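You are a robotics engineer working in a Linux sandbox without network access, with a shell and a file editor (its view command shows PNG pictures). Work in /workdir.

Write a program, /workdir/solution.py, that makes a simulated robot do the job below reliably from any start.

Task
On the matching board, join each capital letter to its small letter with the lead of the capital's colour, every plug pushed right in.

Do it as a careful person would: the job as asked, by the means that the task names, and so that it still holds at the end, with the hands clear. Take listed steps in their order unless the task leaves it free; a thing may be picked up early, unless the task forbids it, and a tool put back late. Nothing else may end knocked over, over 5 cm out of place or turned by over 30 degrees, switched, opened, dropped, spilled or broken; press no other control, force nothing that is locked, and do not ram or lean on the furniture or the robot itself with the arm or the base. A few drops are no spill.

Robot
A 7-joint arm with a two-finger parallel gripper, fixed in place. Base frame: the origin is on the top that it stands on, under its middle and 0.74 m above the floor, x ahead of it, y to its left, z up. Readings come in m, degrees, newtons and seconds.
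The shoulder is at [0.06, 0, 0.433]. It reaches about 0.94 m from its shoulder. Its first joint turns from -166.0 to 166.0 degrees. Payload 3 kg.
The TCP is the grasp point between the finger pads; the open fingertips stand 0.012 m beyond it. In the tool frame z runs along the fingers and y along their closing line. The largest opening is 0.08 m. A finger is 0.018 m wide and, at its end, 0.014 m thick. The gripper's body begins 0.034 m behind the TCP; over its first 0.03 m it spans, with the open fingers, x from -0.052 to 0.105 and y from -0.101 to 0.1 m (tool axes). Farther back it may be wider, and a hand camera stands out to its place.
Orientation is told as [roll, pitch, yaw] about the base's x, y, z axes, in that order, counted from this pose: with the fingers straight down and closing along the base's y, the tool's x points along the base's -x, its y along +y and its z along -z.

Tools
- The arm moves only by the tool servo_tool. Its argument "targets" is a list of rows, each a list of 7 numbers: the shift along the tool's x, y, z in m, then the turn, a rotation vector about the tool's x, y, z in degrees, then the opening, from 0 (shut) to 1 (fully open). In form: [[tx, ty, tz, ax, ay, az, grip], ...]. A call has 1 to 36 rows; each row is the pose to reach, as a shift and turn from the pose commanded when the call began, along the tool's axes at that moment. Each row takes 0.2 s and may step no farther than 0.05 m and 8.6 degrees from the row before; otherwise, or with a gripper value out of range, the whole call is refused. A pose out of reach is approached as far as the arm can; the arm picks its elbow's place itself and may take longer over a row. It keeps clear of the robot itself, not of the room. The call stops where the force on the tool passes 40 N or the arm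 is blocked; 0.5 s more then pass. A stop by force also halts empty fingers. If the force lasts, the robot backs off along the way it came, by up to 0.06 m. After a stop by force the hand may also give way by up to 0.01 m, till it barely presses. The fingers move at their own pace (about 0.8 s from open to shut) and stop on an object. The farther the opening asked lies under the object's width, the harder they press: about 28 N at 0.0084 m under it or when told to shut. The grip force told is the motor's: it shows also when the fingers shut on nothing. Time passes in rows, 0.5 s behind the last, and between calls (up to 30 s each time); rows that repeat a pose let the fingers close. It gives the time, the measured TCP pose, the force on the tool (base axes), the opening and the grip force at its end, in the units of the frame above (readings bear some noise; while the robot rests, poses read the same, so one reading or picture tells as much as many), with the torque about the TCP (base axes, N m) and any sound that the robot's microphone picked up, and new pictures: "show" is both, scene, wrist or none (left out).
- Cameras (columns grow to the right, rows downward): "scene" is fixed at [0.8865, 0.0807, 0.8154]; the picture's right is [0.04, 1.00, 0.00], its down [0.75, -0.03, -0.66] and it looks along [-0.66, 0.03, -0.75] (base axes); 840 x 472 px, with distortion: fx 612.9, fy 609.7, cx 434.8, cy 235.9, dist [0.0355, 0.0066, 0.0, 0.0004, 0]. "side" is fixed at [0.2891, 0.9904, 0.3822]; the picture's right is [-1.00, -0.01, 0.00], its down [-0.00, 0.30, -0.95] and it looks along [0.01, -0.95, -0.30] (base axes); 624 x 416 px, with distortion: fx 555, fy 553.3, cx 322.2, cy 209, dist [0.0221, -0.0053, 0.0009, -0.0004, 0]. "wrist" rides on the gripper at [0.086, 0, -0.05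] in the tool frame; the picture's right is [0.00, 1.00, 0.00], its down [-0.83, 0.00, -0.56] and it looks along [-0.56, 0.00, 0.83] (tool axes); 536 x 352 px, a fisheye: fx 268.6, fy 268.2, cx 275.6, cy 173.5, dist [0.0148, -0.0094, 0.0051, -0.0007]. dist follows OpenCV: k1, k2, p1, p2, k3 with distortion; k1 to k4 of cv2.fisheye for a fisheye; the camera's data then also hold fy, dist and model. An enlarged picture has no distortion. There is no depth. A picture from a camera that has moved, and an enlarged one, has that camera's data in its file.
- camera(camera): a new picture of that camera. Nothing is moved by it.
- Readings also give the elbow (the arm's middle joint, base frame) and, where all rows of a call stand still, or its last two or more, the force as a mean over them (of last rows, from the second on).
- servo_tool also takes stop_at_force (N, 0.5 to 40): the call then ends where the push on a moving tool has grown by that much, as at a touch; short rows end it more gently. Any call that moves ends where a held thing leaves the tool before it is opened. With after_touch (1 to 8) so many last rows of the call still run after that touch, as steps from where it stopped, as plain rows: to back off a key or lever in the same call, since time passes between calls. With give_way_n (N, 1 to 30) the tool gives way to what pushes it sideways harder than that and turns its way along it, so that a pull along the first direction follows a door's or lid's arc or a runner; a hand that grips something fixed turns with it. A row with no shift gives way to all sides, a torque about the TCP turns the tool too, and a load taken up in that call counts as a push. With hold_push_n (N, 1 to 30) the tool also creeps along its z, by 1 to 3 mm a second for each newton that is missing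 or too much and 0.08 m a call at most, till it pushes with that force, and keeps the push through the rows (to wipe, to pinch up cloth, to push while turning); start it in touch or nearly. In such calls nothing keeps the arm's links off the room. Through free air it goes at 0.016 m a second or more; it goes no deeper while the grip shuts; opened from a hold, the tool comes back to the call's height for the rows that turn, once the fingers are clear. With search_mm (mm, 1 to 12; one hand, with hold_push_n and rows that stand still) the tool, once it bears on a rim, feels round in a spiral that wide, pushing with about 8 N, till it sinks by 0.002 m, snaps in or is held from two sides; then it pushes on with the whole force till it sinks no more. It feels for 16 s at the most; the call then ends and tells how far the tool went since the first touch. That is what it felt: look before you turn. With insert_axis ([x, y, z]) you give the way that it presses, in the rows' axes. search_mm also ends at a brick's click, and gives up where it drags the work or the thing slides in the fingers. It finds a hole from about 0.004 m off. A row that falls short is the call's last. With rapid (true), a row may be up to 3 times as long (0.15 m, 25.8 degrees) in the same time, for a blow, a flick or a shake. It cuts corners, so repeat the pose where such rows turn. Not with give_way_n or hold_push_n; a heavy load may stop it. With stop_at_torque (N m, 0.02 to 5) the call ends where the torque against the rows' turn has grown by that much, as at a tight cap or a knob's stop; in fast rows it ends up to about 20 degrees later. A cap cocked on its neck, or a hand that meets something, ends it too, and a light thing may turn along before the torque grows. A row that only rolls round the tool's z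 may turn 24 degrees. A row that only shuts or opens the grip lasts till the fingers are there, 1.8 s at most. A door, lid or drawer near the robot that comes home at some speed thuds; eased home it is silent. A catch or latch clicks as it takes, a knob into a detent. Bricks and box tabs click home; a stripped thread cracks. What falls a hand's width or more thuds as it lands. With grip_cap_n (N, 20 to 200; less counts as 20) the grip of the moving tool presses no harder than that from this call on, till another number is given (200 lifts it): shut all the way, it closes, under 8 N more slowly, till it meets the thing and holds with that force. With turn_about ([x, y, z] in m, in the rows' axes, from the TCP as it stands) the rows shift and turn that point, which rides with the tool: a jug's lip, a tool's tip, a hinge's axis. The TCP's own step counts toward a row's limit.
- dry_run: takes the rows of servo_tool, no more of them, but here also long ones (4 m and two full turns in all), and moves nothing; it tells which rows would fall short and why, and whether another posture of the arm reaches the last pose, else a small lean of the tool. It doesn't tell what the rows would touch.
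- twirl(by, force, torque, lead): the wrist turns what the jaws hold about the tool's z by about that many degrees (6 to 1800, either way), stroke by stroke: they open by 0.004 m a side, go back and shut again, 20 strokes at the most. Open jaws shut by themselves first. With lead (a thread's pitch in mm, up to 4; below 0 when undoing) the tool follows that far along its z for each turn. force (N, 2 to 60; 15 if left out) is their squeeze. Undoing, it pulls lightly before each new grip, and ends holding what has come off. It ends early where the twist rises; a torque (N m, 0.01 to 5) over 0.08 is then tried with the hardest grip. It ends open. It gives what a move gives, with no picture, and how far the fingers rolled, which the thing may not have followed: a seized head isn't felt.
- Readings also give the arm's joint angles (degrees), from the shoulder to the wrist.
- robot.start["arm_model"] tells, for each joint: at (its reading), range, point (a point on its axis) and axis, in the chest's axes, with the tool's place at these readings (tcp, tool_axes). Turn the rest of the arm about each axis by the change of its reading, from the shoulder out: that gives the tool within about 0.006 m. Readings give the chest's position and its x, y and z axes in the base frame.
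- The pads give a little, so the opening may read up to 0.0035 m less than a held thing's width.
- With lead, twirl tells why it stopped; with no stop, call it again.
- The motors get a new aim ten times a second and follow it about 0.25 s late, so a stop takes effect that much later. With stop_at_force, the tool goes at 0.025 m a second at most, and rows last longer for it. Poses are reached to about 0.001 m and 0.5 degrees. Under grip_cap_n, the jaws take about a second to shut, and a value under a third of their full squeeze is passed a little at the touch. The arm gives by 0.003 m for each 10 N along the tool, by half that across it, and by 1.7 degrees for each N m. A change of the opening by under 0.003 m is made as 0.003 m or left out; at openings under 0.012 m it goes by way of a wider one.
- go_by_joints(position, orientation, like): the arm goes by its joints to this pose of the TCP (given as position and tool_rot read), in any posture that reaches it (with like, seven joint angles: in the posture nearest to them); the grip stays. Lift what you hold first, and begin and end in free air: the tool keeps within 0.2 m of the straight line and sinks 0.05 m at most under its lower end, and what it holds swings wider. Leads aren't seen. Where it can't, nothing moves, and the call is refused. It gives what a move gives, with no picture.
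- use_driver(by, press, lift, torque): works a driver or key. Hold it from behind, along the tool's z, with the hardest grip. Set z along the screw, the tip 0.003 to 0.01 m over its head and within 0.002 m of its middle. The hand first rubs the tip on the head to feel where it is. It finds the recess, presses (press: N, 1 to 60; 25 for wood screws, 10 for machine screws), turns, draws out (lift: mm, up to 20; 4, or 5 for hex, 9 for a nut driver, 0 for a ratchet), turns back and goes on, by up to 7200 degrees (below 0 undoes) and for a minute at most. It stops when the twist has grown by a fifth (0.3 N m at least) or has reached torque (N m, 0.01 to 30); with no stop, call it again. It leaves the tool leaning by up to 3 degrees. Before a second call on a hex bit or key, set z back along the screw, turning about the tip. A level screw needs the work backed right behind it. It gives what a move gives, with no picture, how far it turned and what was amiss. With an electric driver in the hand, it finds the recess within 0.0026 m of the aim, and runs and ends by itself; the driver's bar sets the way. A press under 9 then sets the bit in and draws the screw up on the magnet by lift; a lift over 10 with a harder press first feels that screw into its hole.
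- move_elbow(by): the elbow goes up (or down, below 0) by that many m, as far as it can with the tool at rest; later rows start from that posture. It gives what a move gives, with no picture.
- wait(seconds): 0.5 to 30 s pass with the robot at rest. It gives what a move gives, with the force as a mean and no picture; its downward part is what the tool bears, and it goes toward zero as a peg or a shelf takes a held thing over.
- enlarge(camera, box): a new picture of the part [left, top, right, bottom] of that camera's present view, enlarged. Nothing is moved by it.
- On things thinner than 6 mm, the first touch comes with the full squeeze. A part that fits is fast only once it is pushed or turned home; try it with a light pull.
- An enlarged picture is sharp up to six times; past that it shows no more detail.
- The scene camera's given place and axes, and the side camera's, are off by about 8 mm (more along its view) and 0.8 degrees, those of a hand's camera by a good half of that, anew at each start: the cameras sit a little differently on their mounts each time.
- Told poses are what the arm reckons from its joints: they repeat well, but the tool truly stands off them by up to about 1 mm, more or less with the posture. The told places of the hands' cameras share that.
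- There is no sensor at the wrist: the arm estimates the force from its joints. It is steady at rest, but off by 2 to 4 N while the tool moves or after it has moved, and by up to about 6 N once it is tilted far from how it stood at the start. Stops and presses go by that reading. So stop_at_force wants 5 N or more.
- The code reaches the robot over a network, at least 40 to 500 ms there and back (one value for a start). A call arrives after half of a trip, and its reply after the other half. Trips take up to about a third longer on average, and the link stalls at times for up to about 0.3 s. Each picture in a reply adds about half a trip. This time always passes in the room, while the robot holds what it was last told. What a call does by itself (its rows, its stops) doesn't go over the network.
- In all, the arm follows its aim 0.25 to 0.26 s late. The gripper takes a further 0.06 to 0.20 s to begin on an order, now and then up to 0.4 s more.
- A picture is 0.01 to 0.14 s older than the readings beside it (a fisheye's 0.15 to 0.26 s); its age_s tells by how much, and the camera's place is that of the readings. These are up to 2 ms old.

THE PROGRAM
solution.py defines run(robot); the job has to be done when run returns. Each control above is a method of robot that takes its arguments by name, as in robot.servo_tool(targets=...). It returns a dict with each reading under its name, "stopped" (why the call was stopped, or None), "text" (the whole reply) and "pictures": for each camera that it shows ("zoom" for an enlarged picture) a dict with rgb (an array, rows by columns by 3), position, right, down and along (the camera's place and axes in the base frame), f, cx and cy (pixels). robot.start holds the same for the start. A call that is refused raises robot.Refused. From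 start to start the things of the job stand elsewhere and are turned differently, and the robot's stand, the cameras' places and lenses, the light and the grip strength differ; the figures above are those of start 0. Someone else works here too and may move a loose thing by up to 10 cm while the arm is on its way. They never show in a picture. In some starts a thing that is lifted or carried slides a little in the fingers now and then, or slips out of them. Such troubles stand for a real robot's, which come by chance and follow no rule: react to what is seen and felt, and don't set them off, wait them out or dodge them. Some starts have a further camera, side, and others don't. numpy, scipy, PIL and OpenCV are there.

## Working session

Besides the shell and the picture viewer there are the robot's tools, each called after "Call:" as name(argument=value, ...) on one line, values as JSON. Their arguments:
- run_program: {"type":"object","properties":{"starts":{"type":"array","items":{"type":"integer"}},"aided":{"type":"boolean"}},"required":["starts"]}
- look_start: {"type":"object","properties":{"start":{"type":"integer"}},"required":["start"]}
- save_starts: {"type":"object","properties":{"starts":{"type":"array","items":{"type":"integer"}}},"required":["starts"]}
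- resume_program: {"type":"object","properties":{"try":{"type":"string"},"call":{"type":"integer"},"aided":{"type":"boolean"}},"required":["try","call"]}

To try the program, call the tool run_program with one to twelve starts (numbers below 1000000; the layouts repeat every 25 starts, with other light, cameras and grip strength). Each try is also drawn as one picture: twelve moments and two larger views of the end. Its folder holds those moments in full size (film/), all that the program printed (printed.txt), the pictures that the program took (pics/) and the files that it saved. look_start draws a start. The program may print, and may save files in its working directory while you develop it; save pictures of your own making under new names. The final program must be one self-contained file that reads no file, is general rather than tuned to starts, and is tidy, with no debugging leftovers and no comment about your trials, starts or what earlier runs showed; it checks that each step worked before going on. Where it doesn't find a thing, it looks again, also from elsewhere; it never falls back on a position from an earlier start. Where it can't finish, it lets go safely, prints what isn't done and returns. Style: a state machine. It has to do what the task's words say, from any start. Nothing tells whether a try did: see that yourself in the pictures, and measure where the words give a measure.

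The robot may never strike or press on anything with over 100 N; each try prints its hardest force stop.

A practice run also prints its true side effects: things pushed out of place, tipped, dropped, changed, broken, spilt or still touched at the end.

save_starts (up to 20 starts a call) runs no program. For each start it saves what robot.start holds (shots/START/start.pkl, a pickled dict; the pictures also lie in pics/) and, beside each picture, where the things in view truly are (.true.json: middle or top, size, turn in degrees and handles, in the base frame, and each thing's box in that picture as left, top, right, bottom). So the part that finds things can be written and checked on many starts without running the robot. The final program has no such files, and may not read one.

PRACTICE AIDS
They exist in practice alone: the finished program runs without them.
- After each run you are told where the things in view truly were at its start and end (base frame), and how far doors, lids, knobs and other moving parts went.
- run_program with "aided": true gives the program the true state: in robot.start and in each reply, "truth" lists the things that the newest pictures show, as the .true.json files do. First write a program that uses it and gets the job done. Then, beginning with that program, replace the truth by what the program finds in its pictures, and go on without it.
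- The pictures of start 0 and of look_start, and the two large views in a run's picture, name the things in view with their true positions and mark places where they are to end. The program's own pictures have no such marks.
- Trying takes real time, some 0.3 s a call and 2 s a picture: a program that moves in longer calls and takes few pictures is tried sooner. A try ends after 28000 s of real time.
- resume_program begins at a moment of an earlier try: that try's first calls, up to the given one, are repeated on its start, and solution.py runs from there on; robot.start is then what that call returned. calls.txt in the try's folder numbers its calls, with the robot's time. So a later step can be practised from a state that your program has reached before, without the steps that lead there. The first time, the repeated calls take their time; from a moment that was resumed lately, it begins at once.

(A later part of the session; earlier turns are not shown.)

```bash
cd /workdir/dev/parts; cat 60_arm.py; sed -n 1,200p 70_plan.py
```

```text
# ----------------------------------------------------------------------------- the arm

def hand_axes(yaw, lean):
    """Fingers down, camera toward yaw + 180 degrees; the hand leans away from that side by lean."""
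    return Rotation.from_euler('yz', [lean, yaw], degrees=True).as_matrix() @ TOOL_DOWN


def yaw_of(pose):
    return azimuth(pose.axes[:, 1]) - 90.0


def bearing(point):
    return azimuth(point - SHOULDER)


def radius(point):
    return np.linalg.norm(level(point - SHOULDER))


def too_close(pose):
    """Whether the arm would have to fold too tightly for this pose, or lean its upper arm back."""
    wrist = pose.at([0, 0, -WRIST])
    out, up = radius(wrist), wrist[2] - SHOULDER[2]
    return np.hypot(out, up) < 0.32 or np.hypot(out + 0.05, up - 0.32) < 0.39 or radius(pose.at([0, 0, -0.05])) < 0.22


def lifted(pose, height=0.0):
    """The pose at this height or higher, and far enough out from the shoulder."""
    pose = pose.shifted(max(height - pose.place[2], 0.0) * UP)
    while too_close(pose):
        pose = pose.shifted(0.01 * heading(bearing(pose.place)))
    return pose


def pointed(axes, way):
    """The hand's axes after the least turn that points its fingers this way."""
    return Rotation.align_vectors([way], [axes[:, 2]])[0].as_matrix() @ axes


def viewpoint(target, distance, yaw, lean):
    """The hand's pose from which its camera looks straight at the target."""
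    axes = hand_axes(yaw, lean)
    return Frame(target - axes @ (distance * EYE.axes[:, 2] + EYE.place), axes)


class Path:
    """Straight moves through some poses, measured in steps of at most this length and this turn."""

    def __init__(self, poses, length, degrees):
        turns = Rotation.from_matrix([pose.axes for pose in poses])
        self.places = np.array([pose.place for pose in poses])
        steps = np.maximum(np.linalg.norm(np.diff(self.places, axis=0), axis=1) / length,
                           np.degrees((turns[:-1].inv() * turns[1:]).magnitude()) / degrees)
        self.marks = np.concatenate([[0.0], np.cumsum(steps + 1e-6)])
        self.turns, self.steps = Slerp(self.marks, turns), self.marks[-1]

    def at(self, steps):
        steps = np.minimum(steps, self.steps)
        places = np.column_stack([np.interp(steps, self.marks, self.places[:, k]) for k in range(3)])
        return [Frame(*pose) for pose in zip(places, self.turns(steps).as_matrix())]


class Arm:
    """Moves and pictures.  Every move is reckoned from the pose last measured."""

    def __init__(self, robot):
        self.robot = robot
        self.joints = Joints(robot.start)
        self.lens = robot.start['pictures']['wrist']
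        self.mount = np.zeros(6)
        self.bias = np.zeros(3)     # from the arm's readings to the camera's
        self.opening = robot.start['finger_gap']
        self.sounds = Counter()
        self.note(robot.start)

    def note(self, reply):
        self.reply = reply
        axes = Rotation.from_euler('xyz', reply['tool_rot'], degrees=True).as_matrix() @ TOOL_DOWN
        self.pose = Frame(reply['position'] + self.bias, axes)
        self.angles = np.radians(reply['joint angles'])
        self.sounds.update((reply.get('heard') or '').replace(',', ' ').split())
        return reply

    @property
    def gap(self):
        return self.reply['finger_gap']

    def rows(self, poses):
        grip = float(np.clip(self.opening / WIDEST, 0.0, 1.0))
        return [[*map(float, self.pose.local(pose.place)),
                 *map(float, Rotation.from_matrix(self.pose.axes.T @ pose.axes).as_rotvec(degrees=True)), grip]
                for pose in poses]

    def rehearse(self, *legs):
        """How easily the arm would go these ways (1 with room to spare, 0 not at all), and its posture after them.

        It raises its elbow before each of them.
        """
        angles, pose, ease = self.angles, self.pose, 1.0
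        for leg in filter(None, legs):
            angles, path = self.joints.elbow_up(angles), Path([pose, *leg], 0.1, 20.0)
            for pose in path.at(np.union1d(np.arange(1.0, path.steps), path.marks[1:])):
                angles = self.joints.solve(angles, pose)
                if angles is None:
                    return 0.0, None
                ease = min(ease, self.joints.comfort(angles))
        return max(ease, 0.0), angles

    def route(self, before, after, shape=lifted):
        """The easiest way through the poses before and on to the first of those after, and its ease with the rest.

        shape(pose) gives the pose to be taken instead of one on the way, or None if there is none.
        """
        best, first = (None, 0.0), self.rehearse(before)[1]
        for last in self.joints.postures(after[0]) if first is not None else []:
            path = [*before, *map(shape, self.joints.between(first, last, [self.pose, *before][-1], after[0])), after[0]]
            if all(path) and best[1] < 0.9:
                best = max(best, (path, self.rehearse(path, after[1:])[0]), key=lambda way: way[1])
        return best

    def raise_elbow(self):
        if np.abs(self.joints.elbow_up(self.angles) - self.angles).max() > 0.15:
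            self.note(self.robot.move_elbow(by=0.4))

    def take(self, path, step=0.04):
        """Goes a way from route.  False if the arm doesn't get there."""
        self.raise_elbow()
        if not self.follow(path, step) or not self.pose.near(path[-1], 0.015, 3.0):
            return False
        self.raise_elbow()
        return True

    def follow(self, poses, step=0.04, rest=1, **guard):
        """Goes through the poses, starting and ending each call gently.  False if it was stopped on the way."""
        path = Path([self.pose, *poses], step, 7.5)
        calls = int(np.ceil(path.steps / 22))
        count = int(np.ceil(path.steps / calls))
        paces = np.ones(count) if count < 4 else np.concatenate([[0.35, 0.7], np.ones(count - 2), [0.7, 0.35]])
        for call in range(calls):
            parts = np.append(np.cumsum(paces) / paces.sum(), np.ones(rest if call == calls - 1 else 0))
            poses = path.at((call + parts) * path.steps / calls)
            if self.note(self.robot.servo_tool(targets=self.rows(poses), **guard))['stopped']:
                return False
            if not self.pose.near(poses[-1], 0.02, 4.0):
                return False
        return True

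    def feel(self, poses, force=8.0, step=0.005):
        """Goes slowly and stops at a touch.  True if nothing was touched."""
        return self.follow(poses, step, rest=1, stop_at_force=force)

    def settle(self, pose, distance=0.0003):
        for _ in range(3):
            if self.pose.near(pose, distance, 0.4) or not self.feel([pose], 12.0):
                break

    def grip(self, opening):
        self.opening = opening
        self.note(self.robot.servo_tool(targets=self.rows([self.pose] * 2)))

    def travel(self, goal):
        """Takes the empty hand to a pose in free air; where it can't from its posture, then from a plain one."""
        return self.joints.twist(self.angles) < 70.0 and self.go_over(goal) or self.unwind() and self.go_over(goal)

    def go_over(self, goal):
        if self.pose.near(goal, 0.002, 1.0):
            return True
        if self.pose.near(goal, 0.15, 25.0) and min(self.pose.place[2], goal.place[2]) > 0.16 and self.rehearse([goal])[0] > 0.5:
            return self.follow([goal], rest=2)
        height = min(TRAVEL_HEIGHT, max(self.pose.place[2], goal.place[2]) + 0.1)
        path, _ = self.route([lifted(self.pose, height)], [lifted(goal, height), goal])
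        if path is None:
            return False
        self.raise_elbow()
        return self.follow([*path, goal], rest=2)

    def look_down(self, target, distance, yaw):
        """Takes the camera over a place: straight over it, or where that is far out, as nearly as may be."""
        poses = [lifted(viewpoint(target, distance, yaw, lean)) for lean in (34.0, 24.0, 14.0, 4.0)]
        return self.travel(next((pose for pose in poses if np.linalg.norm(pose.at([0, 0, -WRIST]) - SHOULDER) < 0.64), poses[-1]))

    def unwind(self, height=TRAVEL_HEIGHT + 0.1):
        """Goes by the joints to a plain posture, with the fingers down."""
        self.follow([lifted(self.pose, height)])
        ahead = float(np.clip(bearing(self.pose.place), -70.0, 70.0))
        pose = Frame(level(SHOULDER, height) + 0.42 * heading(ahead), hand_axes(ahead, 0.0))
        try:
            self.note(self.robot.go_by_joints(position=pose.place.tolist(), orientation=[0.0, 0.0, ahead],
                                              like=np.degrees(self.joints.postures(pose)[0]).tolist()))
        except self.robot.Refused:
            return False
        return True

    def look(self, points):
        """An enlarged picture of the hand camera that takes in these points, as far as it can."""
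        eye = Frame(self.pose.at(EYE.place), self.pose.axes @ EYE.axes)
        local = Frame(eye.at(self.mount[:3]), eye.axes @ turned(self.mount[3:])).local(np.reshape(points, (-1, 3)))
        flat = np.clip(local[:, :2] / np.maximum(local[:, 2:], 1e-3), -1.5, 1.5)
        corners = np.array([[[x, y] for y in (flat[:, 1].min(), flat[:, 1].max())]
                            for x in (flat[:, 0].min(), flat[:, 0].max())])
        off = np.maximum(np.linalg.norm(corners, axis=-1, keepdims=True), 1e-9)
        pixels = [self.lens['cx'], self.lens['cy']] + self.lens['f'] * corners * np.arctan(off) / off
        size = np.array(self.lens['rgb'].shape[1::-1])
        low = np.clip([pixels[0, :, 0].max(), pixels[:, 0, 1].max()], 0, size - 40)
        high = np.clip([pixels[1, :, 0].min(), pixels[:, 1, 1].min()], low + 40, size)
        reply = self.robot.enlarge(camera='wrist', box=[int(v) for v in (*low, *high)])
        picture = Picture(reply['pictures']['zoom'], self.mount)
        axes = picture.told_axes @ EYE.axes.T
        pose = Frame(picture.told_place - axes @ EYE.place, axes)
        self.bias, self.pose = self.bias + pose.place - self.pose.place, pose
        return picture

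# ----------------------------------------------------------------------------- room for the hand

def lattice(xs, ys, zs):
    return np.stack(np.meshgrid(xs, ys, zs), -1).reshape(-1, 3)


def finger_points(opening):
    ys = opening / 2 + np.array([0.0, 0.005, 0.01, 0.014])
    pads = lattice([-0.009, -0.003, 0.003, 0.009], [*ys, *-ys], [0.012, 0.007, 0.002, -0.008])
    ys = opening / 2 + np.array([0.002, 0.014, 0.026])
    return np.concatenate([pads, lattice([-0.0105, 0.0105], [*ys, *-ys], [-0.02, -0.03])])


def body_points():
    span = np.linspace(-0.101, 0.101, 19)
    ring = np.array([heading(angle) for angle in range(0, 360, 30)])
    corners = [(0.091, -0.084), (0.109, -0.070), (0.096, -0.0515), (0.076, -0.064), (0.06, -0.08), (0.045, -0.09)]
    camera = np.concatenate([np.linspace(*side, 5, endpoint=False) for side in zip(corners, corners[1:])])
    return np.concatenate([
        lattice([-0.019, 0.0, 0.019], span, [-0.036]), lattice([-0.024, 0.024], span[::2], [-0.06, -0.085]),
        lattice([-0.052, -0.04], [-0.018, -0.006, 0.006, 0.018], [-0.048, -0.058, -0.07, -0.085]),
        [(x, y, z) for x, z in camera for y in (-0.0125, 0.0125)],
        *[ring * size - [0, 0, back] for size, back in ((0.046, 0.112), (0.05, 0.15), (0.06, 0.19), (0.06, 0.24))]])


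BODY = body_points()


def table_outline(picture):
    """The lowest and highest corner of the wooden top, as far as the picture shows it."""
    grid = Grid((-0.2, -0.9), (0.9, 0.9), 0.005)
    points = grid.points(0.0)
    wood = wood_colour(picture)
    warm = (chroma(picture.sample(points)) @ wood / (wood @ wood) > 0.68) & picture.shows(points)
    labels, count = ndimage.label(ndimage.binary_opening(warm, iterations=3))
    top = labels == 1 + np.bincount(labels.ravel(), minlength=2)[1:].argmax()
    x, y = np.ma.array(grid.x, mask=~top), np.ma.array(grid.y, mask=~top)
    return np.array([[np.ma.median(x.min(0)), np.ma.median(y.min(1))], [np.ma.median(x.max(0)), np.ma.median(y.max(1))]])


@dataclass
class Room:
    """What the hand has to keep clear of."""
    board: Board
    table: np.ndarray
    seated: dict = field(default_factory=dict)      # socket: lead

    def clearance(self, points):
        gaps = [box_gap(self.board.local(points), np.append(BOARD_MIDDLE, -0.05), np.append(BOARD_HALF, 0.05)),
                stand_gap(points)]
        for index in self.seated:
            foot = self.board.socket(index)
            gaps.append(segment_gap(points, foot, foot + (BARREL + RELIEF - 0.004) * UP) - PLUG_RADIUS)
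        return min(gap.min() for gap in gaps)

    def stands(self, plug, eye=None):
        """Whether a plug that was seen (from eye alone, if given) is one of those in the sockets."""
        axes = [self.board.socket(index) + np.outer([0.0, 0.015, 0.03], UP) for index in self.seated]
        return any(segment_gap(axis, plug.middle, plug.middle if eye is None else eye).min() < 0.012 for axis in axes)

    def support(self, point):
        return self.board.place[2] if self.board.gap(point) < 0 else 0.0

    def table_margin(self, points):
        return min((points[..., :2] - self.table[0]).min(), (self.table[1] - points[..., :2]).min())


class Clutter:
    """Where the leads lie on the table, as all of the pictures that take in a place show it."""

    def __init__(self, pictures, palette, board, grid):
        self.grid, self.plugs = grid, []
        points = grid.points(CORD_RADIUS)
        seen = np.array([picture.shows(points) for picture in pictures])
        self.leads = []
        for lead in range(len(palette.colours)):
            shares = np.array([picture.sample(points, palette.mask(picture, lead)) for picture in pictures])
            lying = (np.where(seen, shares, 1.0).min(0) > 0.3) & seen.any(0) & (board.gap(points) > 0.004)
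            labels, _ = ndimage.label(ndimage.binary_dilation(lying, iterations=2))
            spans = [0] + [np.hypot(r.stop - r.start, c.stop - c.start) for r, c in ndimage.find_objects(labels)]
            self.leads.append(lying & (np.array(spans)[labels] * grid.step > 0.035))

    def distances(self, leads):
        """How far it is from each cell to any of these leads."""
        free = ~np.array(self.leads)[list(leads)].any(0)
        return np.minimum(cv2.distanceTransform(free.astype(np.uint8), cv2.DIST_L2, 5) * self.grid.step, 1.0)

    def strangers(self, lead):
        return self.distances([other for other in range(len(self.leads)) if other != lead])

    def lies_under(self, lead, other):
        """Whether the other lead's cord hides more pieces of this one's than the other way round."""
        disc = cv2.getStructuringElement(cv2.MORPH_ELLIPSE, (21, 21))
        hidden = []
        for lower, upper in ((lead, other), (other, lead)):
            wide = cv2.dilate(self.leads[lower].astype(np.uint8), np.ones((3, 3), np.uint8))
            hidden.append(ndimage.label(self.leads[upper] & (cv2.morphologyEx(wide, cv2.MORPH_CLOSE, disc) > wide))[1])
        return hidden[0] > hidden[1]

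    def held_down_at(self, lead, board, plug):
        """The place to lift a lead over by this plug: where its cord goes under the board, else a little way along it."""
        cells = self.grid.points(0.0)[self.leads[lead]]
        edge = cells[board.gap(cells) < 0.012]
        if len(edge) > 3:
            return edge[segment_gap(edge, *plug.at([0.0, 0.25])).argmin()]
        toward = level(cells.mean(0) - plug.middle) if len(cells) else np.zeros(3)
        return level(plug.middle) + unit(toward) * min(np.linalg.norm(toward), 0.08)

    def cords(self, lead):
        """Places on the lead's cord, each with the way that it runs there."""
        cells = np.argwhere(self.leads[lead]) * self.grid.step + self.grid.low
        left, found = cells, []
        while len(left):
            near = cells[np.linalg.norm(cells - left[0], axis=1) < 0.009]
            left = left[np.linalg.norm(left - left[0], axis=1) > 0.012]
            if len(near) > 8:
                spread, ways = np.linalg.eigh(np.cov(near.T))
                if spread[0] < 0.0019 ** 2 and spread[1] > 0.004 ** 2:
                    found.append((level(near.mean(0), CORD_RADIUS), level(ways[:, 1])))
        return found


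# ----------------------------------------------------------------------------- planning

@dataclass
class Grasp:
    pose: Frame
    opening: float
    cost: float
    plug: Plug              # for a grasp of the cord, only its place and direction
    by_cord: bool

    @property
    def approach(self):
        """From where the hand last looks, down to the grasp."""
        outward = heading(bearing(self.pose.place)) * np.clip(0.30 - radius(self.pose.place), 0.0, 0.05)
        return [self.pose.shifted(0.06 * UP + outward), self.pose.shifted(0.02 * UP), self.pose]


def finger_drop(lean):
    """How far the leaning fingers reach below the TCP."""
    return 0.009 * abs(np.sin(np.radians(lean))) + 0.012 * np.cos(np.radians(lean))


def pinch(point, yaw, lean, support):
    return Frame(level(point, max(point[2], support + finger_drop(lean))), hand_axes(yaw, lean))


def from_behind(middle, way):
    """The pose for the right grasp of a plug that lies flat on the table."""
    return pinch(level(middle - (GRIP_BACK - BARREL / 2) * way), azimuth(way) + 180, PICK_LEAN, 0.0)


def gripped(lead):
    """A plug in the tool's axes, as the right grasp holds it."""
    plug = Plug(lead, PLUG_RADIUS * UP, heading(0.0))
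    return plug.seen_from(from_behind(plug.middle, plug.axis))


def grip_angle(held):
    return np.degrees(np.arctan2(held.axis[2], abs(held.axis[0])))


def awkwardness(pose):
    """0 for a pose that the arm takes easily, about 1 where it hardly can."""
    wrist = pose.at([0, 0, -WRIST])
    outward = heading(bearing(pose.place))
    folded = (0.35 - np.linalg.norm(wrist - SHOULDER)) / 0.07
    bent_back = (pose.axes[:, 2] @ outward - 0.58) / 0.18
    cramped = (0.21 - radius(pose.place) + 0.07 * pose.axes[:, 2] @ outward) / 0.06
    return max(folded, bent_back, cramped, (radius(wrist) - 0.62) / 0.1, 0.0)


def pressed_flat(plug, room):
    """How the plug will lie once the leaning hand has pressed its rising cord down."""
    support = room.support(plug.tip)
    if plug.tip[2] > support + 0.0075 or not -5.0 < plug.dip < 28.0 or room.support(plug.at(0.07)) != support:
        return plug
    axis = heading(azimuth(plug.axis))
    return Plug(plug.lead, level(plug.tip - (PIN + BARREL / 2) * axis, support + PLUG_RADIUS), axis)


def grasps(room, clutter, lead, plugs, tried):
    """The ways to take the lead that there is room for, best first; those like the poses tried before come late.

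    The best is from behind a plug, leaning so that it can go straight to its socket.  Any
    other grasp of a plug, or at last of the cord, only serves to lay it down somewhere better.
    """
    strangers = clutter.strangers(lead)
    anything = clutter.distances(range(len(clutter.leads)))
    found = []

    def offer(point, yaw, lean, opening, cost, plug, by_cord=False):
        grasp = Grasp(pinch(point, yaw, lean, room.support(point)), opening, cost, plug, by_cord)
        effort = awkwardness(grasp.pose)
        if effort > 1.3 or grasp.pose.at(BODY)[:, 2].min() < 0.004:
            return
        fingers = finger_points(opening)
        hand = np.concatenate([fingers, BODY])
```

```bash
cd /workdir/dev/parts; sed -n 201,400p 70_plan.py; sed -n 1,300p 80_job.py
```

```text
        clear = room.clearance(np.concatenate([pose.at(BODY) for pose in grasp.approach]))
        if clear < 0.003 or room.clearance(grasp.pose.shifted(0.004 * UP).at(fingers)) < 0.003:
            return
        points = grasp.pose.at(hand)
        low = points[points[:, 2] < grasp.pose.place[2] + 0.02]
        jaws = point + np.outer(np.linspace(-0.5, 0.5, 9) * opening, grasp.pose.axes[:, 1])
        loose = [segment_gap(np.concatenate([low, jaws]), *other.at([-0.004, BARREL + 0.004])).min() - PLUG_RADIUS
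                 for other in clutter.plugs if other is not plug]
        treads = points[:len(fingers)][points[:len(fingers), 2] < 0.005]
        loose += [clutter.grid.read(anything, treads, 0.05).min(initial=0.05),
                  clutter.grid.read(strangers, jaws, 0.05).min()]
        if min(loose) > 0.001:
            grasp.cost += 1.5 * effort ** 2 + max(1 - clear / 0.015, 0) + max(1 - min(loose) / 0.005, 0)
            grasp.cost += sum(2.0 * grasp.pose.near(pose, 0.015, 20.0) + grasp.pose.near(pose, 0.02, 181.0) for pose in tried)
            found.append(grasp)

    for plug in plugs:
        flat, ahead = pressed_flat(plug, room), azimuth(plug.axis)
        for slant in (0, -12, 12, -24, 24, -40, 40, -55, 55):
            opening = (2 * PLUG_RADIUS + 0.018 * abs(np.sin(np.radians(slant)))) / np.cos(np.radians(slant)) + 0.011
            lean = min(PICK_LEAN, GRIP_ANGLE - flat.dip)
            if abs(slant) < 30 and lean + flat.dip > PICK_LEAN - 3:
                offer(flat.at(GRIP_BACK), ahead + 180 + slant, lean, opening, abs(slant) / 20, plug)
            for side, lean in product((180, 0), (35, 20, 0, -15, -30)):
                offer(plug.middle, ahead + side + slant, lean, opening,
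                      3.5 + abs(slant) / 20 + 1.5 * (side == 0) + abs(lean - 10) / 60, plug)
    for point, way in clutter.cords(lead):
        ends = [(np.linalg.norm(plug.at(BARREL + RELIEF + 0.02) - point), plug) for plug in plugs]
        distance, plug = min(ends, key=lambda end: end[0], default=(0.1, None))
        ahead = azimuth(way if plug is None else way * np.sign(way @ (plug.middle - point)))
        for slant, side, lean in product((0, -30, 30), (180, 0), (20, 0, -20)):
            offer(point, ahead + side + slant, lean, 0.014 + abs(slant) * 0.0003,
                  7.5 + 15 * distance + abs(slant) / 30 + (side == 0) / 2 + abs(lean) / 60,
                  Plug(lead, point, heading(ahead)), True)
    return sorted(found, key=lambda grasp: grasp.cost)


def berth_cost(room, grid, strangers, middle, way):
    """How poor a place this is for a plug to lie in until it is taken to its socket."""
    pose = from_behind(middle, way)
    margin = room.table_margin(middle + np.outer([0.03, -0.1], way))
    clear = room.clearance(pose.at(BODY))
    crowd = grid.read(strangers, middle + np.outer([0.03, 0.0, -0.04], way), 0.1).min()
    return (2 * awkwardness(pose) ** 2 + 3 * max(1 - margin / 0.09, 0) ** 2 + 10 * (margin < 0.02)
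            + 2 * max(1 - clear / 0.035, 0) ** 2 + 2.5 * max(1 - crowd / 0.06, 0) ** 2)


def best_trail(room, clutter, lead, index):
    """The cost of the best direction from a capital in which to leave its lead's other plug lying, and that direction.

    The hand pushes the cord behind the capitals' row, so only from the row's ends can it run toward the front.
    """
    strangers = clutter.strangers(lead)
    loose = clutter.distances([k for k in range(len(clutter.leads)) if k != lead and k not in room.seated.values()])
    socket = room.board.socket(index)
    empty = np.array([room.board.socket(k) for k in range(len(SOCKETS)) if k != index and k not in room.seated])
    angles = np.arange(-45 if index == len(COLUMNS) - 1 else 0, 226 if index == 0 else 181, 3)

    def cost(way):
        cord = socket + np.outer(np.linspace(0.06, TETHER, 20), way)
        crossed = clutter.grid.read(loose, cord, 0.1).min() < 0.015
        covered = (segment_gap(empty, socket, cord[-1]) < 0.025).sum()
        cramped = max(1 - box_gap(cord, STAND_MIDDLE, STAND_HALF).min() / 0.04, 0)
        return berth_cost(room, clutter.grid, strangers, cord[-1], way) + 1.5 * crossed + 0.5 * covered + 2 * cramped

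    ways = [heading(azimuth(room.board.axes[:, 0]) + angle) for angle in angles]
    return min(((cost(way), way) for way in ways), key=lambda entry: entry[0])


def berths(room, clutter, lead, source, anchor):
    """Good places (cost, middle, way) to lay a plug down in that was taken up at source, best first.

    A plugged lead may be caught on others, so it isn't stretched farther than it lay; a loose one needs a free lane.
    """
    strangers = clutter.strangers(lead)
    found = []
    for middle in Grid(room.table[0] + 0.06, room.table[1] - 0.06, 0.035).points(0.0).reshape(-1, 3):
        distance = np.linalg.norm(level(middle - source))
        if distance > 0.4 or room.board.gap(middle) < 0.04 or not 0.24 < radius(middle) < 0.6:
            continue
        if anchor is not None and np.linalg.norm(level(middle - anchor)) > TETHER:
            continue
        for way in map(heading, range(0, 360, 20)):
            if anchor is None:
                lane = middle - np.outer(np.linspace(0.05, 0.35, 11), way)
                gap = min(clutter.grid.read(strangers, lane, 0.1).min(), room.clearance(lane), room.table_margin(lane))
                cost = 2 * distance + 2.5 * max(1 - gap / 0.05, 0)
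            else:
                stretch = np.linalg.norm(level(middle - anchor)) - max(np.linalg.norm(level(source - anchor)), 0.2)
                cost = 5 * distance + 40 * max(stretch, 0) + (wrap(azimuth(way) - azimuth(middle - anchor)) / 70) ** 2
            if cost < 5.0:
                found.append((cost + berth_cost(room, clutter.grid, strangers, middle, way), middle, way))
    return sorted(found, key=lambda entry: entry[0])


def straightened(held, index):
    """The plug as its socket has to pivot it in the fingers, if it is held too flat for the hand to have room."""
    lack = np.clip(LEAST_ANGLES[index // len(COLUMNS)] - grip_angle(held), 0.0, 9.0)
    axis = turned([0.0, -np.radians(lack), 0.0]) @ held.axis
    return Plug(held.lead, held.at(GRIP_BACK) + (GRIP_BACK - BARREL / 2) * axis, axis)


def upright(held, board, index, turn, height):
    """The pose that holds the plug's tip this high over a socket, the hand leaning off over the small letters."""
    axis = straightened(held, index).axis
    behind = unit(np.cross(axis, np.cross([0.0, 0.0, -1.0], axis)))
    down, back = -board.axes[:, 2], board.axes @ heading(turn - 90.0)
    axes = np.column_stack([down, back, np.cross(down, back)]) @ np.array([axis, behind, np.cross(axis, behind)])
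    return Frame(board.socket(index) - height * down - axes @ held.tip, axes)


def insertion_turns(room, held, index):
    """The ways (cost, turn) that the hand has room to lean in while it pushes this plug home, best first."""
    found = []
    for turn in (0, -5, 5, -10, 10, -20, 20, -30, 30, -45, 45):
        home = upright(straightened(held, index), room.board, index, turn, -PIN)
        hand = home.at(np.concatenate([BODY, finger_points(0.026)]))
        clear = min(room.clearance(hand), hand[:, 2].min() - 0.004)
        if clear > 0.001:
            found.append((abs(turn) / 50 + max(1 - clear / 0.005, 0), turn))
    return sorted(found)


def cord_on_socket(board, index, views):
    """Where a cord lies on a socket's disc, as all these (picture, masks) views show it, and the way off the disc."""
    spots = lattice(*[np.arange(-0.0075, 0.0076, 0.0005)] * 2, CORD_RADIUS)
    spots = spots[np.linalg.norm(spots[:, :2], axis=1) < 0.0072]
    points = board.at(SOCKETS[index] + spots)[None]
    shares = np.min([[picture.sample(points, mask)[0] for mask in masks] for picture, masks in views], axis=0)
    covered = spots[shares.max(0) > 0.5] * [1, 1, 0]
    if len(covered) < 20:
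        return None
    middle = covered.mean(0)
    across = middle if np.linalg.norm(middle) > 0.003 else level(np.linalg.eigh(np.cov(covered[:, :2].T))[1][:, 0])
    return board.axes @ middle, board.axes @ unit(across if across @ middle >= 0 else -across)

# ----------------------------------------------------------------------------- the job

class Job:
    """The state machine.  Each state is a method that returns the next one, or None at the end.

    survey -> study -> overlook -> choose -> seek -> approach -> take -> lift -> carry -> align
    -> enter -> push -> release -> leave -> overlook ...  When no plug is left: inspect -> finish.

    A plug that can't be taken the right way where it lies, or has slid in the fingers, is laid down
    elsewhere by relay.  A cord on the socket calls for sweep, a pin on the rim for withdraw, and a plug
    that stands out for press or pull_out.  What comes to nothing ends in let_go and a new look.
    """

    def __init__(self, robot):
        self.arm = Arm(robot)
        self.room = self.palette = self.clutter = None
        self.capitals, self.smalls = [], []     # the sockets of each lead
        self.home = set()                       # the sockets whose plugs are right in
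        self.overview, self.in_vain = [], 0
        self.lead = self.socket = None          # the plug in work
        self.plugs, self.nearby = [], None      # what seek found
        self.grasp = self.held = None           # held is the plug in the tool's axes
        self.fit = False                        # whether it is held so that it can be plugged in
        self.slack = TAUT                       # how far it may be taken from its lead's other plug
        self.turn = 0.0                         # of the hand about the socket
        self.obstacle = None                    # a cord on the socket
        self.misses, self.presses, self.proud = 0, 0, 0.0
        self.snaps, self.pops = 0, 0            # heard before it was pushed in; heard and dealt with
        self.tries, self.tried = Counter(), []

    def run(self):
        state = self.survey
        while state is not None:
            state = state()

    @property
    def board(self):
        return self.room.board

    @property
    def anchor(self):
        """The socket that the other plug of the lead in work is in, if any."""
        return next((self.board.socket(k) for k, lead in self.room.seated.items() if lead == self.lead), None)

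    def spent(self, what, limit):
        self.tries[what] += 1
        return self.tries[what] > limit

    # ---- looking

    def view(self, picture, lead=None):
        return picture, self.palette.mask(picture, self.lead if lead is None else lead)

    def tile(self, lead):
        return np.array([SOCKETS[self.capitals[lead]][0], TILE_V])

    def empty_sockets(self):
        return [k for k in range(len(SOCKETS)) if k not in self.room.seated]

    def track_board(self, picture):
        """Brings the board's pose up to date from a picture from above.  False if it doesn't show."""
        board = self.board
        if not self.palette.tiles_fit(picture, board, self.capitals):
            board = spot_board(picture)
            if board is None:
                return False
        for reach in (0.016, 0.004):
            sightings = sight_sockets(picture, board, self.empty_sockets(), reach)
            if sightings:
                board = fit_board(sightings, board, reach)
        if not self.palette.tiles_fit(picture, board, self.capitals):
            return False
        self.room.board = board
        return True

    def look_closely(self, target, across):
        """Finds the plugs and cords round a place from two sides."""
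        pictures = []
        for side in (-1, 1):
            if not self.arm.look_down(level(target) + side * 0.055 * across, 0.28, bearing(target)):
                return False
            pictures.append(self.arm.look(square(level(target), 0.14)))
        self.nearby = Clutter(pictures, self.palette, self.board, Grid(target - 0.18, target + 0.18, 0.001))
        for lead in range(len(self.capitals)):
            views = [self.view(picture, lead) for picture in pictures]
            self.nearby.plugs += [plug for plug in locate_plugs(views, lead, self.board, self.tile(lead))
                                  if not self.room.stands(plug)]
        self.plugs = [plug for plug in self.nearby.plugs if plug.lead == self.lead]
        return True

    def measure_held(self):
        """Measures how the plug sits in the fingers.  False if no plug is seen there."""
        guess = self.held.carried_by(self.arm.pose)
        side = self.arm.pose.axes[:, 1]
        picture = self.arm.look([guess.at(back) + side * off for back in (-0.007, 0.039) for off in (-0.01, 0.01)])
        plug = find_held(self.held.carried_by(self.arm.pose), self.arm.pose, self.view(picture))
        if plug is not None:
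            self.held = plug.seen_from(self.arm.pose)
        return plug is not None

    # ---- states

    def survey(self):
        """Finds the table and, roughly, the board."""
        if self.spent('survey', 6):
            return self.finish
        middle = np.array([0.35, (0.0, 0.2, -0.2)[(self.tries['survey'] - 1) % 3], 0.0])
        self.arm.opening = WIDEST
        self.arm.look_down(middle, 0.55, bearing(middle))
        picture = self.arm.look(square(middle, 0.75))
        board = spot_board(picture)
        if board is None:
            return self.survey
        self.room = Room(board, table_outline(picture))
        return self.study

    def study(self):
        """Calibrates the hand camera on the sockets, and reads the letters and their colours."""
        board, pictures, sightings = self.board, [], []
        for turn, lean, distance in ((-20, 34, 0.27), (80, 20, 0.27), (160, -10, 0.27), (160, -30, 0.22)):
            if self.arm.travel(viewpoint(board.place, distance, bearing(board.place) + turn, lean)):
                pictures.append(self.arm.look(board.at(square(np.zeros(3), np.append(BOARD_HALF + 0.02, 0.0)))))
                seen = sight_sockets(pictures[-1], board, range(len(SOCKETS)), 0.016)
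                if len(seen) < 3:
                    return self.survey
                board = fit_board(seen, board, 0.03) if not sightings else board
                sightings += seen
        if len(pictures) < 3:
            return self.survey
        mount, board = calibrate(sightings, board)
        sightings = [s for picture in pictures for s in sight_sockets(picture, board, range(len(SOCKETS)), 0.003)]
        if len(sightings) < 6 * len(pictures):
            return self.survey
        self.arm.mount, self.room.board = calibrate(sightings, board)
        self.capitals = read_row(pictures, self.board, [0, 1, 2, 3], LETTERS)
        self.smalls = read_row(pictures, self.board, [4, 5, 6, 7], LETTERS.lower())
        self.palette = Palette(pictures, self.board, self.capitals)
        return self.overlook

    def overlook(self):
        """Looks at the board and both sides of it from high up; after a look in vain, from elsewhere."""
        if self.in_vain > 12:
            return self.finish
        aside = (0.0, -0.2, 0.2)[self.in_vain % 3]
        middle = np.array([max(self.board.place[0], 0.3) + 0.03, self.board.place[1] * 0.8 + aside, 0.0])
        self.arm.opening = 0.014
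        self.arm.look_down(middle, 0.52, bearing(middle) / 2)
        self.overview = [self.arm.look(square(level(self.board.place) + [0.02, side * 0.19, 0.0], 0.35)) for side in (-1, 1)]
        if not any(map(self.track_board, self.overview)) and not self.track_board(self.arm.look(square(middle, 0.5))):
            self.in_vain += 1
            return self.overlook
        self.clutter = Clutter(self.overview, self.palette, self.board, Grid(*self.room.table, 0.0015))
        return self.choose

    def choose(self):
        """Takes the next plug in work: the capitals first, and a lead that lies on top before one that lies under it."""
        seated = self.room.seated
        capitals = [(self.capitals.index(index), index) for index in (3, 2, 0, 1) if index not in seated]
        smalls = [(lead, self.smalls[lead]) for lead in reversed(seated.values()) if self.smalls[lead] not in seated]
        for waiting in (capitals, smalls):
            waiting = [(lead, index) for lead, index in waiting if self.tries['seek', index] < MOST_TRIES]
            costs = [0.25 * rank + 0.5 * max(self.tries['seek', index] - 1, 0)
                     + 3.0 * any(self.clutter.lies_under(lead, other) for other, _ in waiting if other != lead)
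                     + (best_trail(self.room, self.clutter, lead, index)[0] if lead not in seated.values() else 0.0)
                     for rank, (lead, index) in enumerate(waiting)]
            if waiting:
                self.lead, self.socket = waiting[np.argmin(costs)]
                return self.seek
        return self.inspect

    def seek(self):
        """Finds the lead's loose plugs, or failing that its cord."""
        self.tries['seek', self.socket] += 1
        self.arm.opening = WIDEST
        spots = [plug for picture in self.overview
                 for plug in spot_plugs(*self.view(picture), self.lead, self.board, self.tile(self.lead))
                 if not self.room.stands(plug, picture.place)]
        visited = []
        for place, way in [(plug.middle, plug.axis) for plug in spots] + self.clutter.cords(self.lead)[::6]:
            if len(visited) == 3 or any(np.linalg.norm(place - other) < 0.08 for other in visited):
                continue
            visited.append(place)
            if self.look_closely(place - 0.02 * way, np.cross(UP, way)):
                if self.plugs or (not spots and self.nearby.cords(self.lead)):
                    self.in_vain = 0
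                    return self.approach
        self.in_vain += 1
        return self.overlook

    def approach(self):
        """Brings the open fingers over the lead, for the best grasp in reach."""
        arm, best = self.arm, (np.inf, None, None)
        for grasp in grasps(self.room, self.nearby, self.lead, self.plugs, self.tried)[:60]:
            if grasp.cost > best[0]:
                break
            path, ease = arm.route([lifted(arm.pose, 0.22)], [lifted(grasp.approach[0], 0.22), *grasp.approach])
            if path is not None and grasp.cost + 2.0 * (1.0 - ease) ** 2 < best[0]:
                best = grasp.cost + 2.0 * (1.0 - ease) ** 2, grasp, path
        _, grasp, path = best
        if grasp is None:
            return self.overlook
        self.tried.append(grasp.pose)
        arrived = arm.take(path) and arm.follow(grasp.approach[:1], step=0.02, rest=2)
        self.grasp = self.confirm(grasp) if arrived else None
        if self.grasp is None:
            return self.back_off
        arm.grip(grasp.opening)
        return self.take if arm.feel(self.grasp.approach[1:2]) else self.back_off

    def confirm(self, grasp):
        """The grasp corrected by a last look from just above it, or None if the lead is no longer there."""
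        arm, plug, hover = self.arm, grasp.plug, self.arm.pose
        area = square(plug.middle, 0.035)
        views = [self.view(arm.look(area))]
        if grasp.by_cord:
            return grasp if views[0][0].sample(plug.middle + lattice(*[(-0.002, 0, 0.002)] * 2, 0)[None], views[0][1]).max() > 0.5 else None
        side = hover.axes[:, 1] * np.sign(hover.axes[:, 1] @ heading(bearing(hover.place)))
        aside = hover.shifted(0.035 * side)
        if self.room.clearance(aside.at(np.concatenate([BODY, finger_points(WIDEST)]))) > 0.005:
            arm.follow([aside], step=0.02, rest=2)
            views.append(self.view(arm.look(area)))
        seen, met = fit_plug(plug, views, doubt=lambda p: [(p.middle[2] - plug.middle[2]) / 0.002, (p.dip - plug.dip) / 4])
        if met < 0.5 or np.linalg.norm(seen.middle - plug.middle) > 0.006:
            return None
        spin = turned(np.radians(azimuth(seen.axis) - azimuth(plug.axis)) * UP)
        place = level(seen.middle) + spin @ (grasp.pose.place - level(plug.middle))
        grasp = replace(grasp, pose=Frame(place, spin @ grasp.pose.axes), plug=seen)
        arm.follow(grasp.approach[:1], step=0.02, rest=0)
        return grasp

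    def take(self):
        """Lowers the fingers round the lead, shuts them and lifts it a little."""
        arm, grasp = self.arm, self.grasp
        if not self.descend(grasp.pose):
            return self.back_off
        arm.grip(0.0)
        if not (self.holding() and arm.gap < 0.0085 if grasp.by_cord else self.holds_barrel()):
            return self.let_go
        self.held = grasp.plug.seen_from(arm.pose)
        self.held.middle[1], self.held.axis = 0.0, unit(self.held.axis * [1, 0, 1])
        arm.feel([arm.pose.shifted(0.025 * UP)], 15.0)
        self.fit = (not grasp.by_cord and self.held.axis[0] > 0 and self.measure_held() and grip_angle(self.held) > PICK_LEAN - 8.0
                    and np.linalg.norm(self.held.at(GRIP_BACK) - gripped(self.lead).at(GRIP_BACK)) < 0.006)
        return self.lift

    def descend(self, pose):
        """Lowers the fingers to a pose at the table.  False if something thicker than a cord is in the way."""
        arm = self.arm
        if not arm.feel([pose.shifted(0.005 * UP)]) and arm.pose.place[2] > pose.place[2] + 0.006:
            return False
        arm.settle(pose.shifted(0.005 * UP), 0.0007)
        if not arm.feel([pose.shifted(-0.0025 * UP)], 5.0, 0.0012):
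            arm.follow([arm.pose.shifted(0.0004 * UP)])
        return arm.pose.place[2] < pose.place[2] + 0.0052

    def holding(self):
        return self.arm.gap > 0.0008

    def holds_barrel(self):
        return 0.009 < self.arm.gap < 0.0135

    def aloft(self, pose):
        """The pose at the height that the lead is carried at, or None if that is out of its reach.

        A loose lead hangs free.  A plugged one is kept nearly straight, or it would loop over the back of the hand.
        """
        anchor = self.anchor
        if anchor is None:
            return lifted(pose, HANG_HEIGHT)
        for _ in range(2):
            out = np.linalg.norm(level(pose.place - anchor))
            height = anchor[2] + BARREL + RELIEF + np.sqrt(max(self.slack ** 2 - out ** 2, 0.07 ** 2))
            pose = lifted(replace(pose, place=level(pose.place, height)))
        return pose if np.linalg.norm(level(pose.place - anchor)) < self.slack + 0.01 else None

    def ways_up(self):
        """Ways to raise the lead, best first.  They rise over the rest of it, which peels it off instead of dragging it."""
        pose, anchor = self.arm.pose, self.anchor
        if anchor is not None:
            over = anchor + unit(level(pose.place - anchor)) * min(np.linalg.norm(level(pose.place - anchor)), 0.64 * self.slack)
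            places = [level(pose.place, 0.15)]
        else:
            over = self.clutter.held_down_at(self.lead, self.board, self.grasp.plug)
            places = [pose.place + 0.3 * level(over - pose.place) + 0.05 * UP, level(over, 0.15), level(over, 0.33)]
        turns = [pose.axes, *[pointed(pose.axes, heading(bearing(over) + 180.0, dip)) for dip in (90.0, 65.0, 45.0, 30.0)]]
        ways = [[Frame(places[0], pose.axes), *[lifted(Frame(place, axes)) for place in places[1:]], self.aloft(Frame(over, axes))]
                for axes in turns]
        hand = np.concatenate([BODY, finger_points(2 * PLUG_RADIUS)])

        def cost(way):
            astray = max(np.linalg.norm(level(step.place - over)) for step in way[1:3])
            steps = Path([pose, *way], 0.03, 15.0).at(np.arange(1.0, 12.0))
            cramped = min(self.room.clearance(step.at(hand)) for step in steps) < 0.003
            return 2.0 * (1.0 - self.arm.rehearse(way)[0]) ** 2 + 3.0 * cramped + astray / (0.03 if anchor is None else 0.3)

        return sorted(filter(all, ways), key=cost)

    def lift(self):
        """Raises the lead clear of the table; a plugged one no farther than it comes easily."""
```

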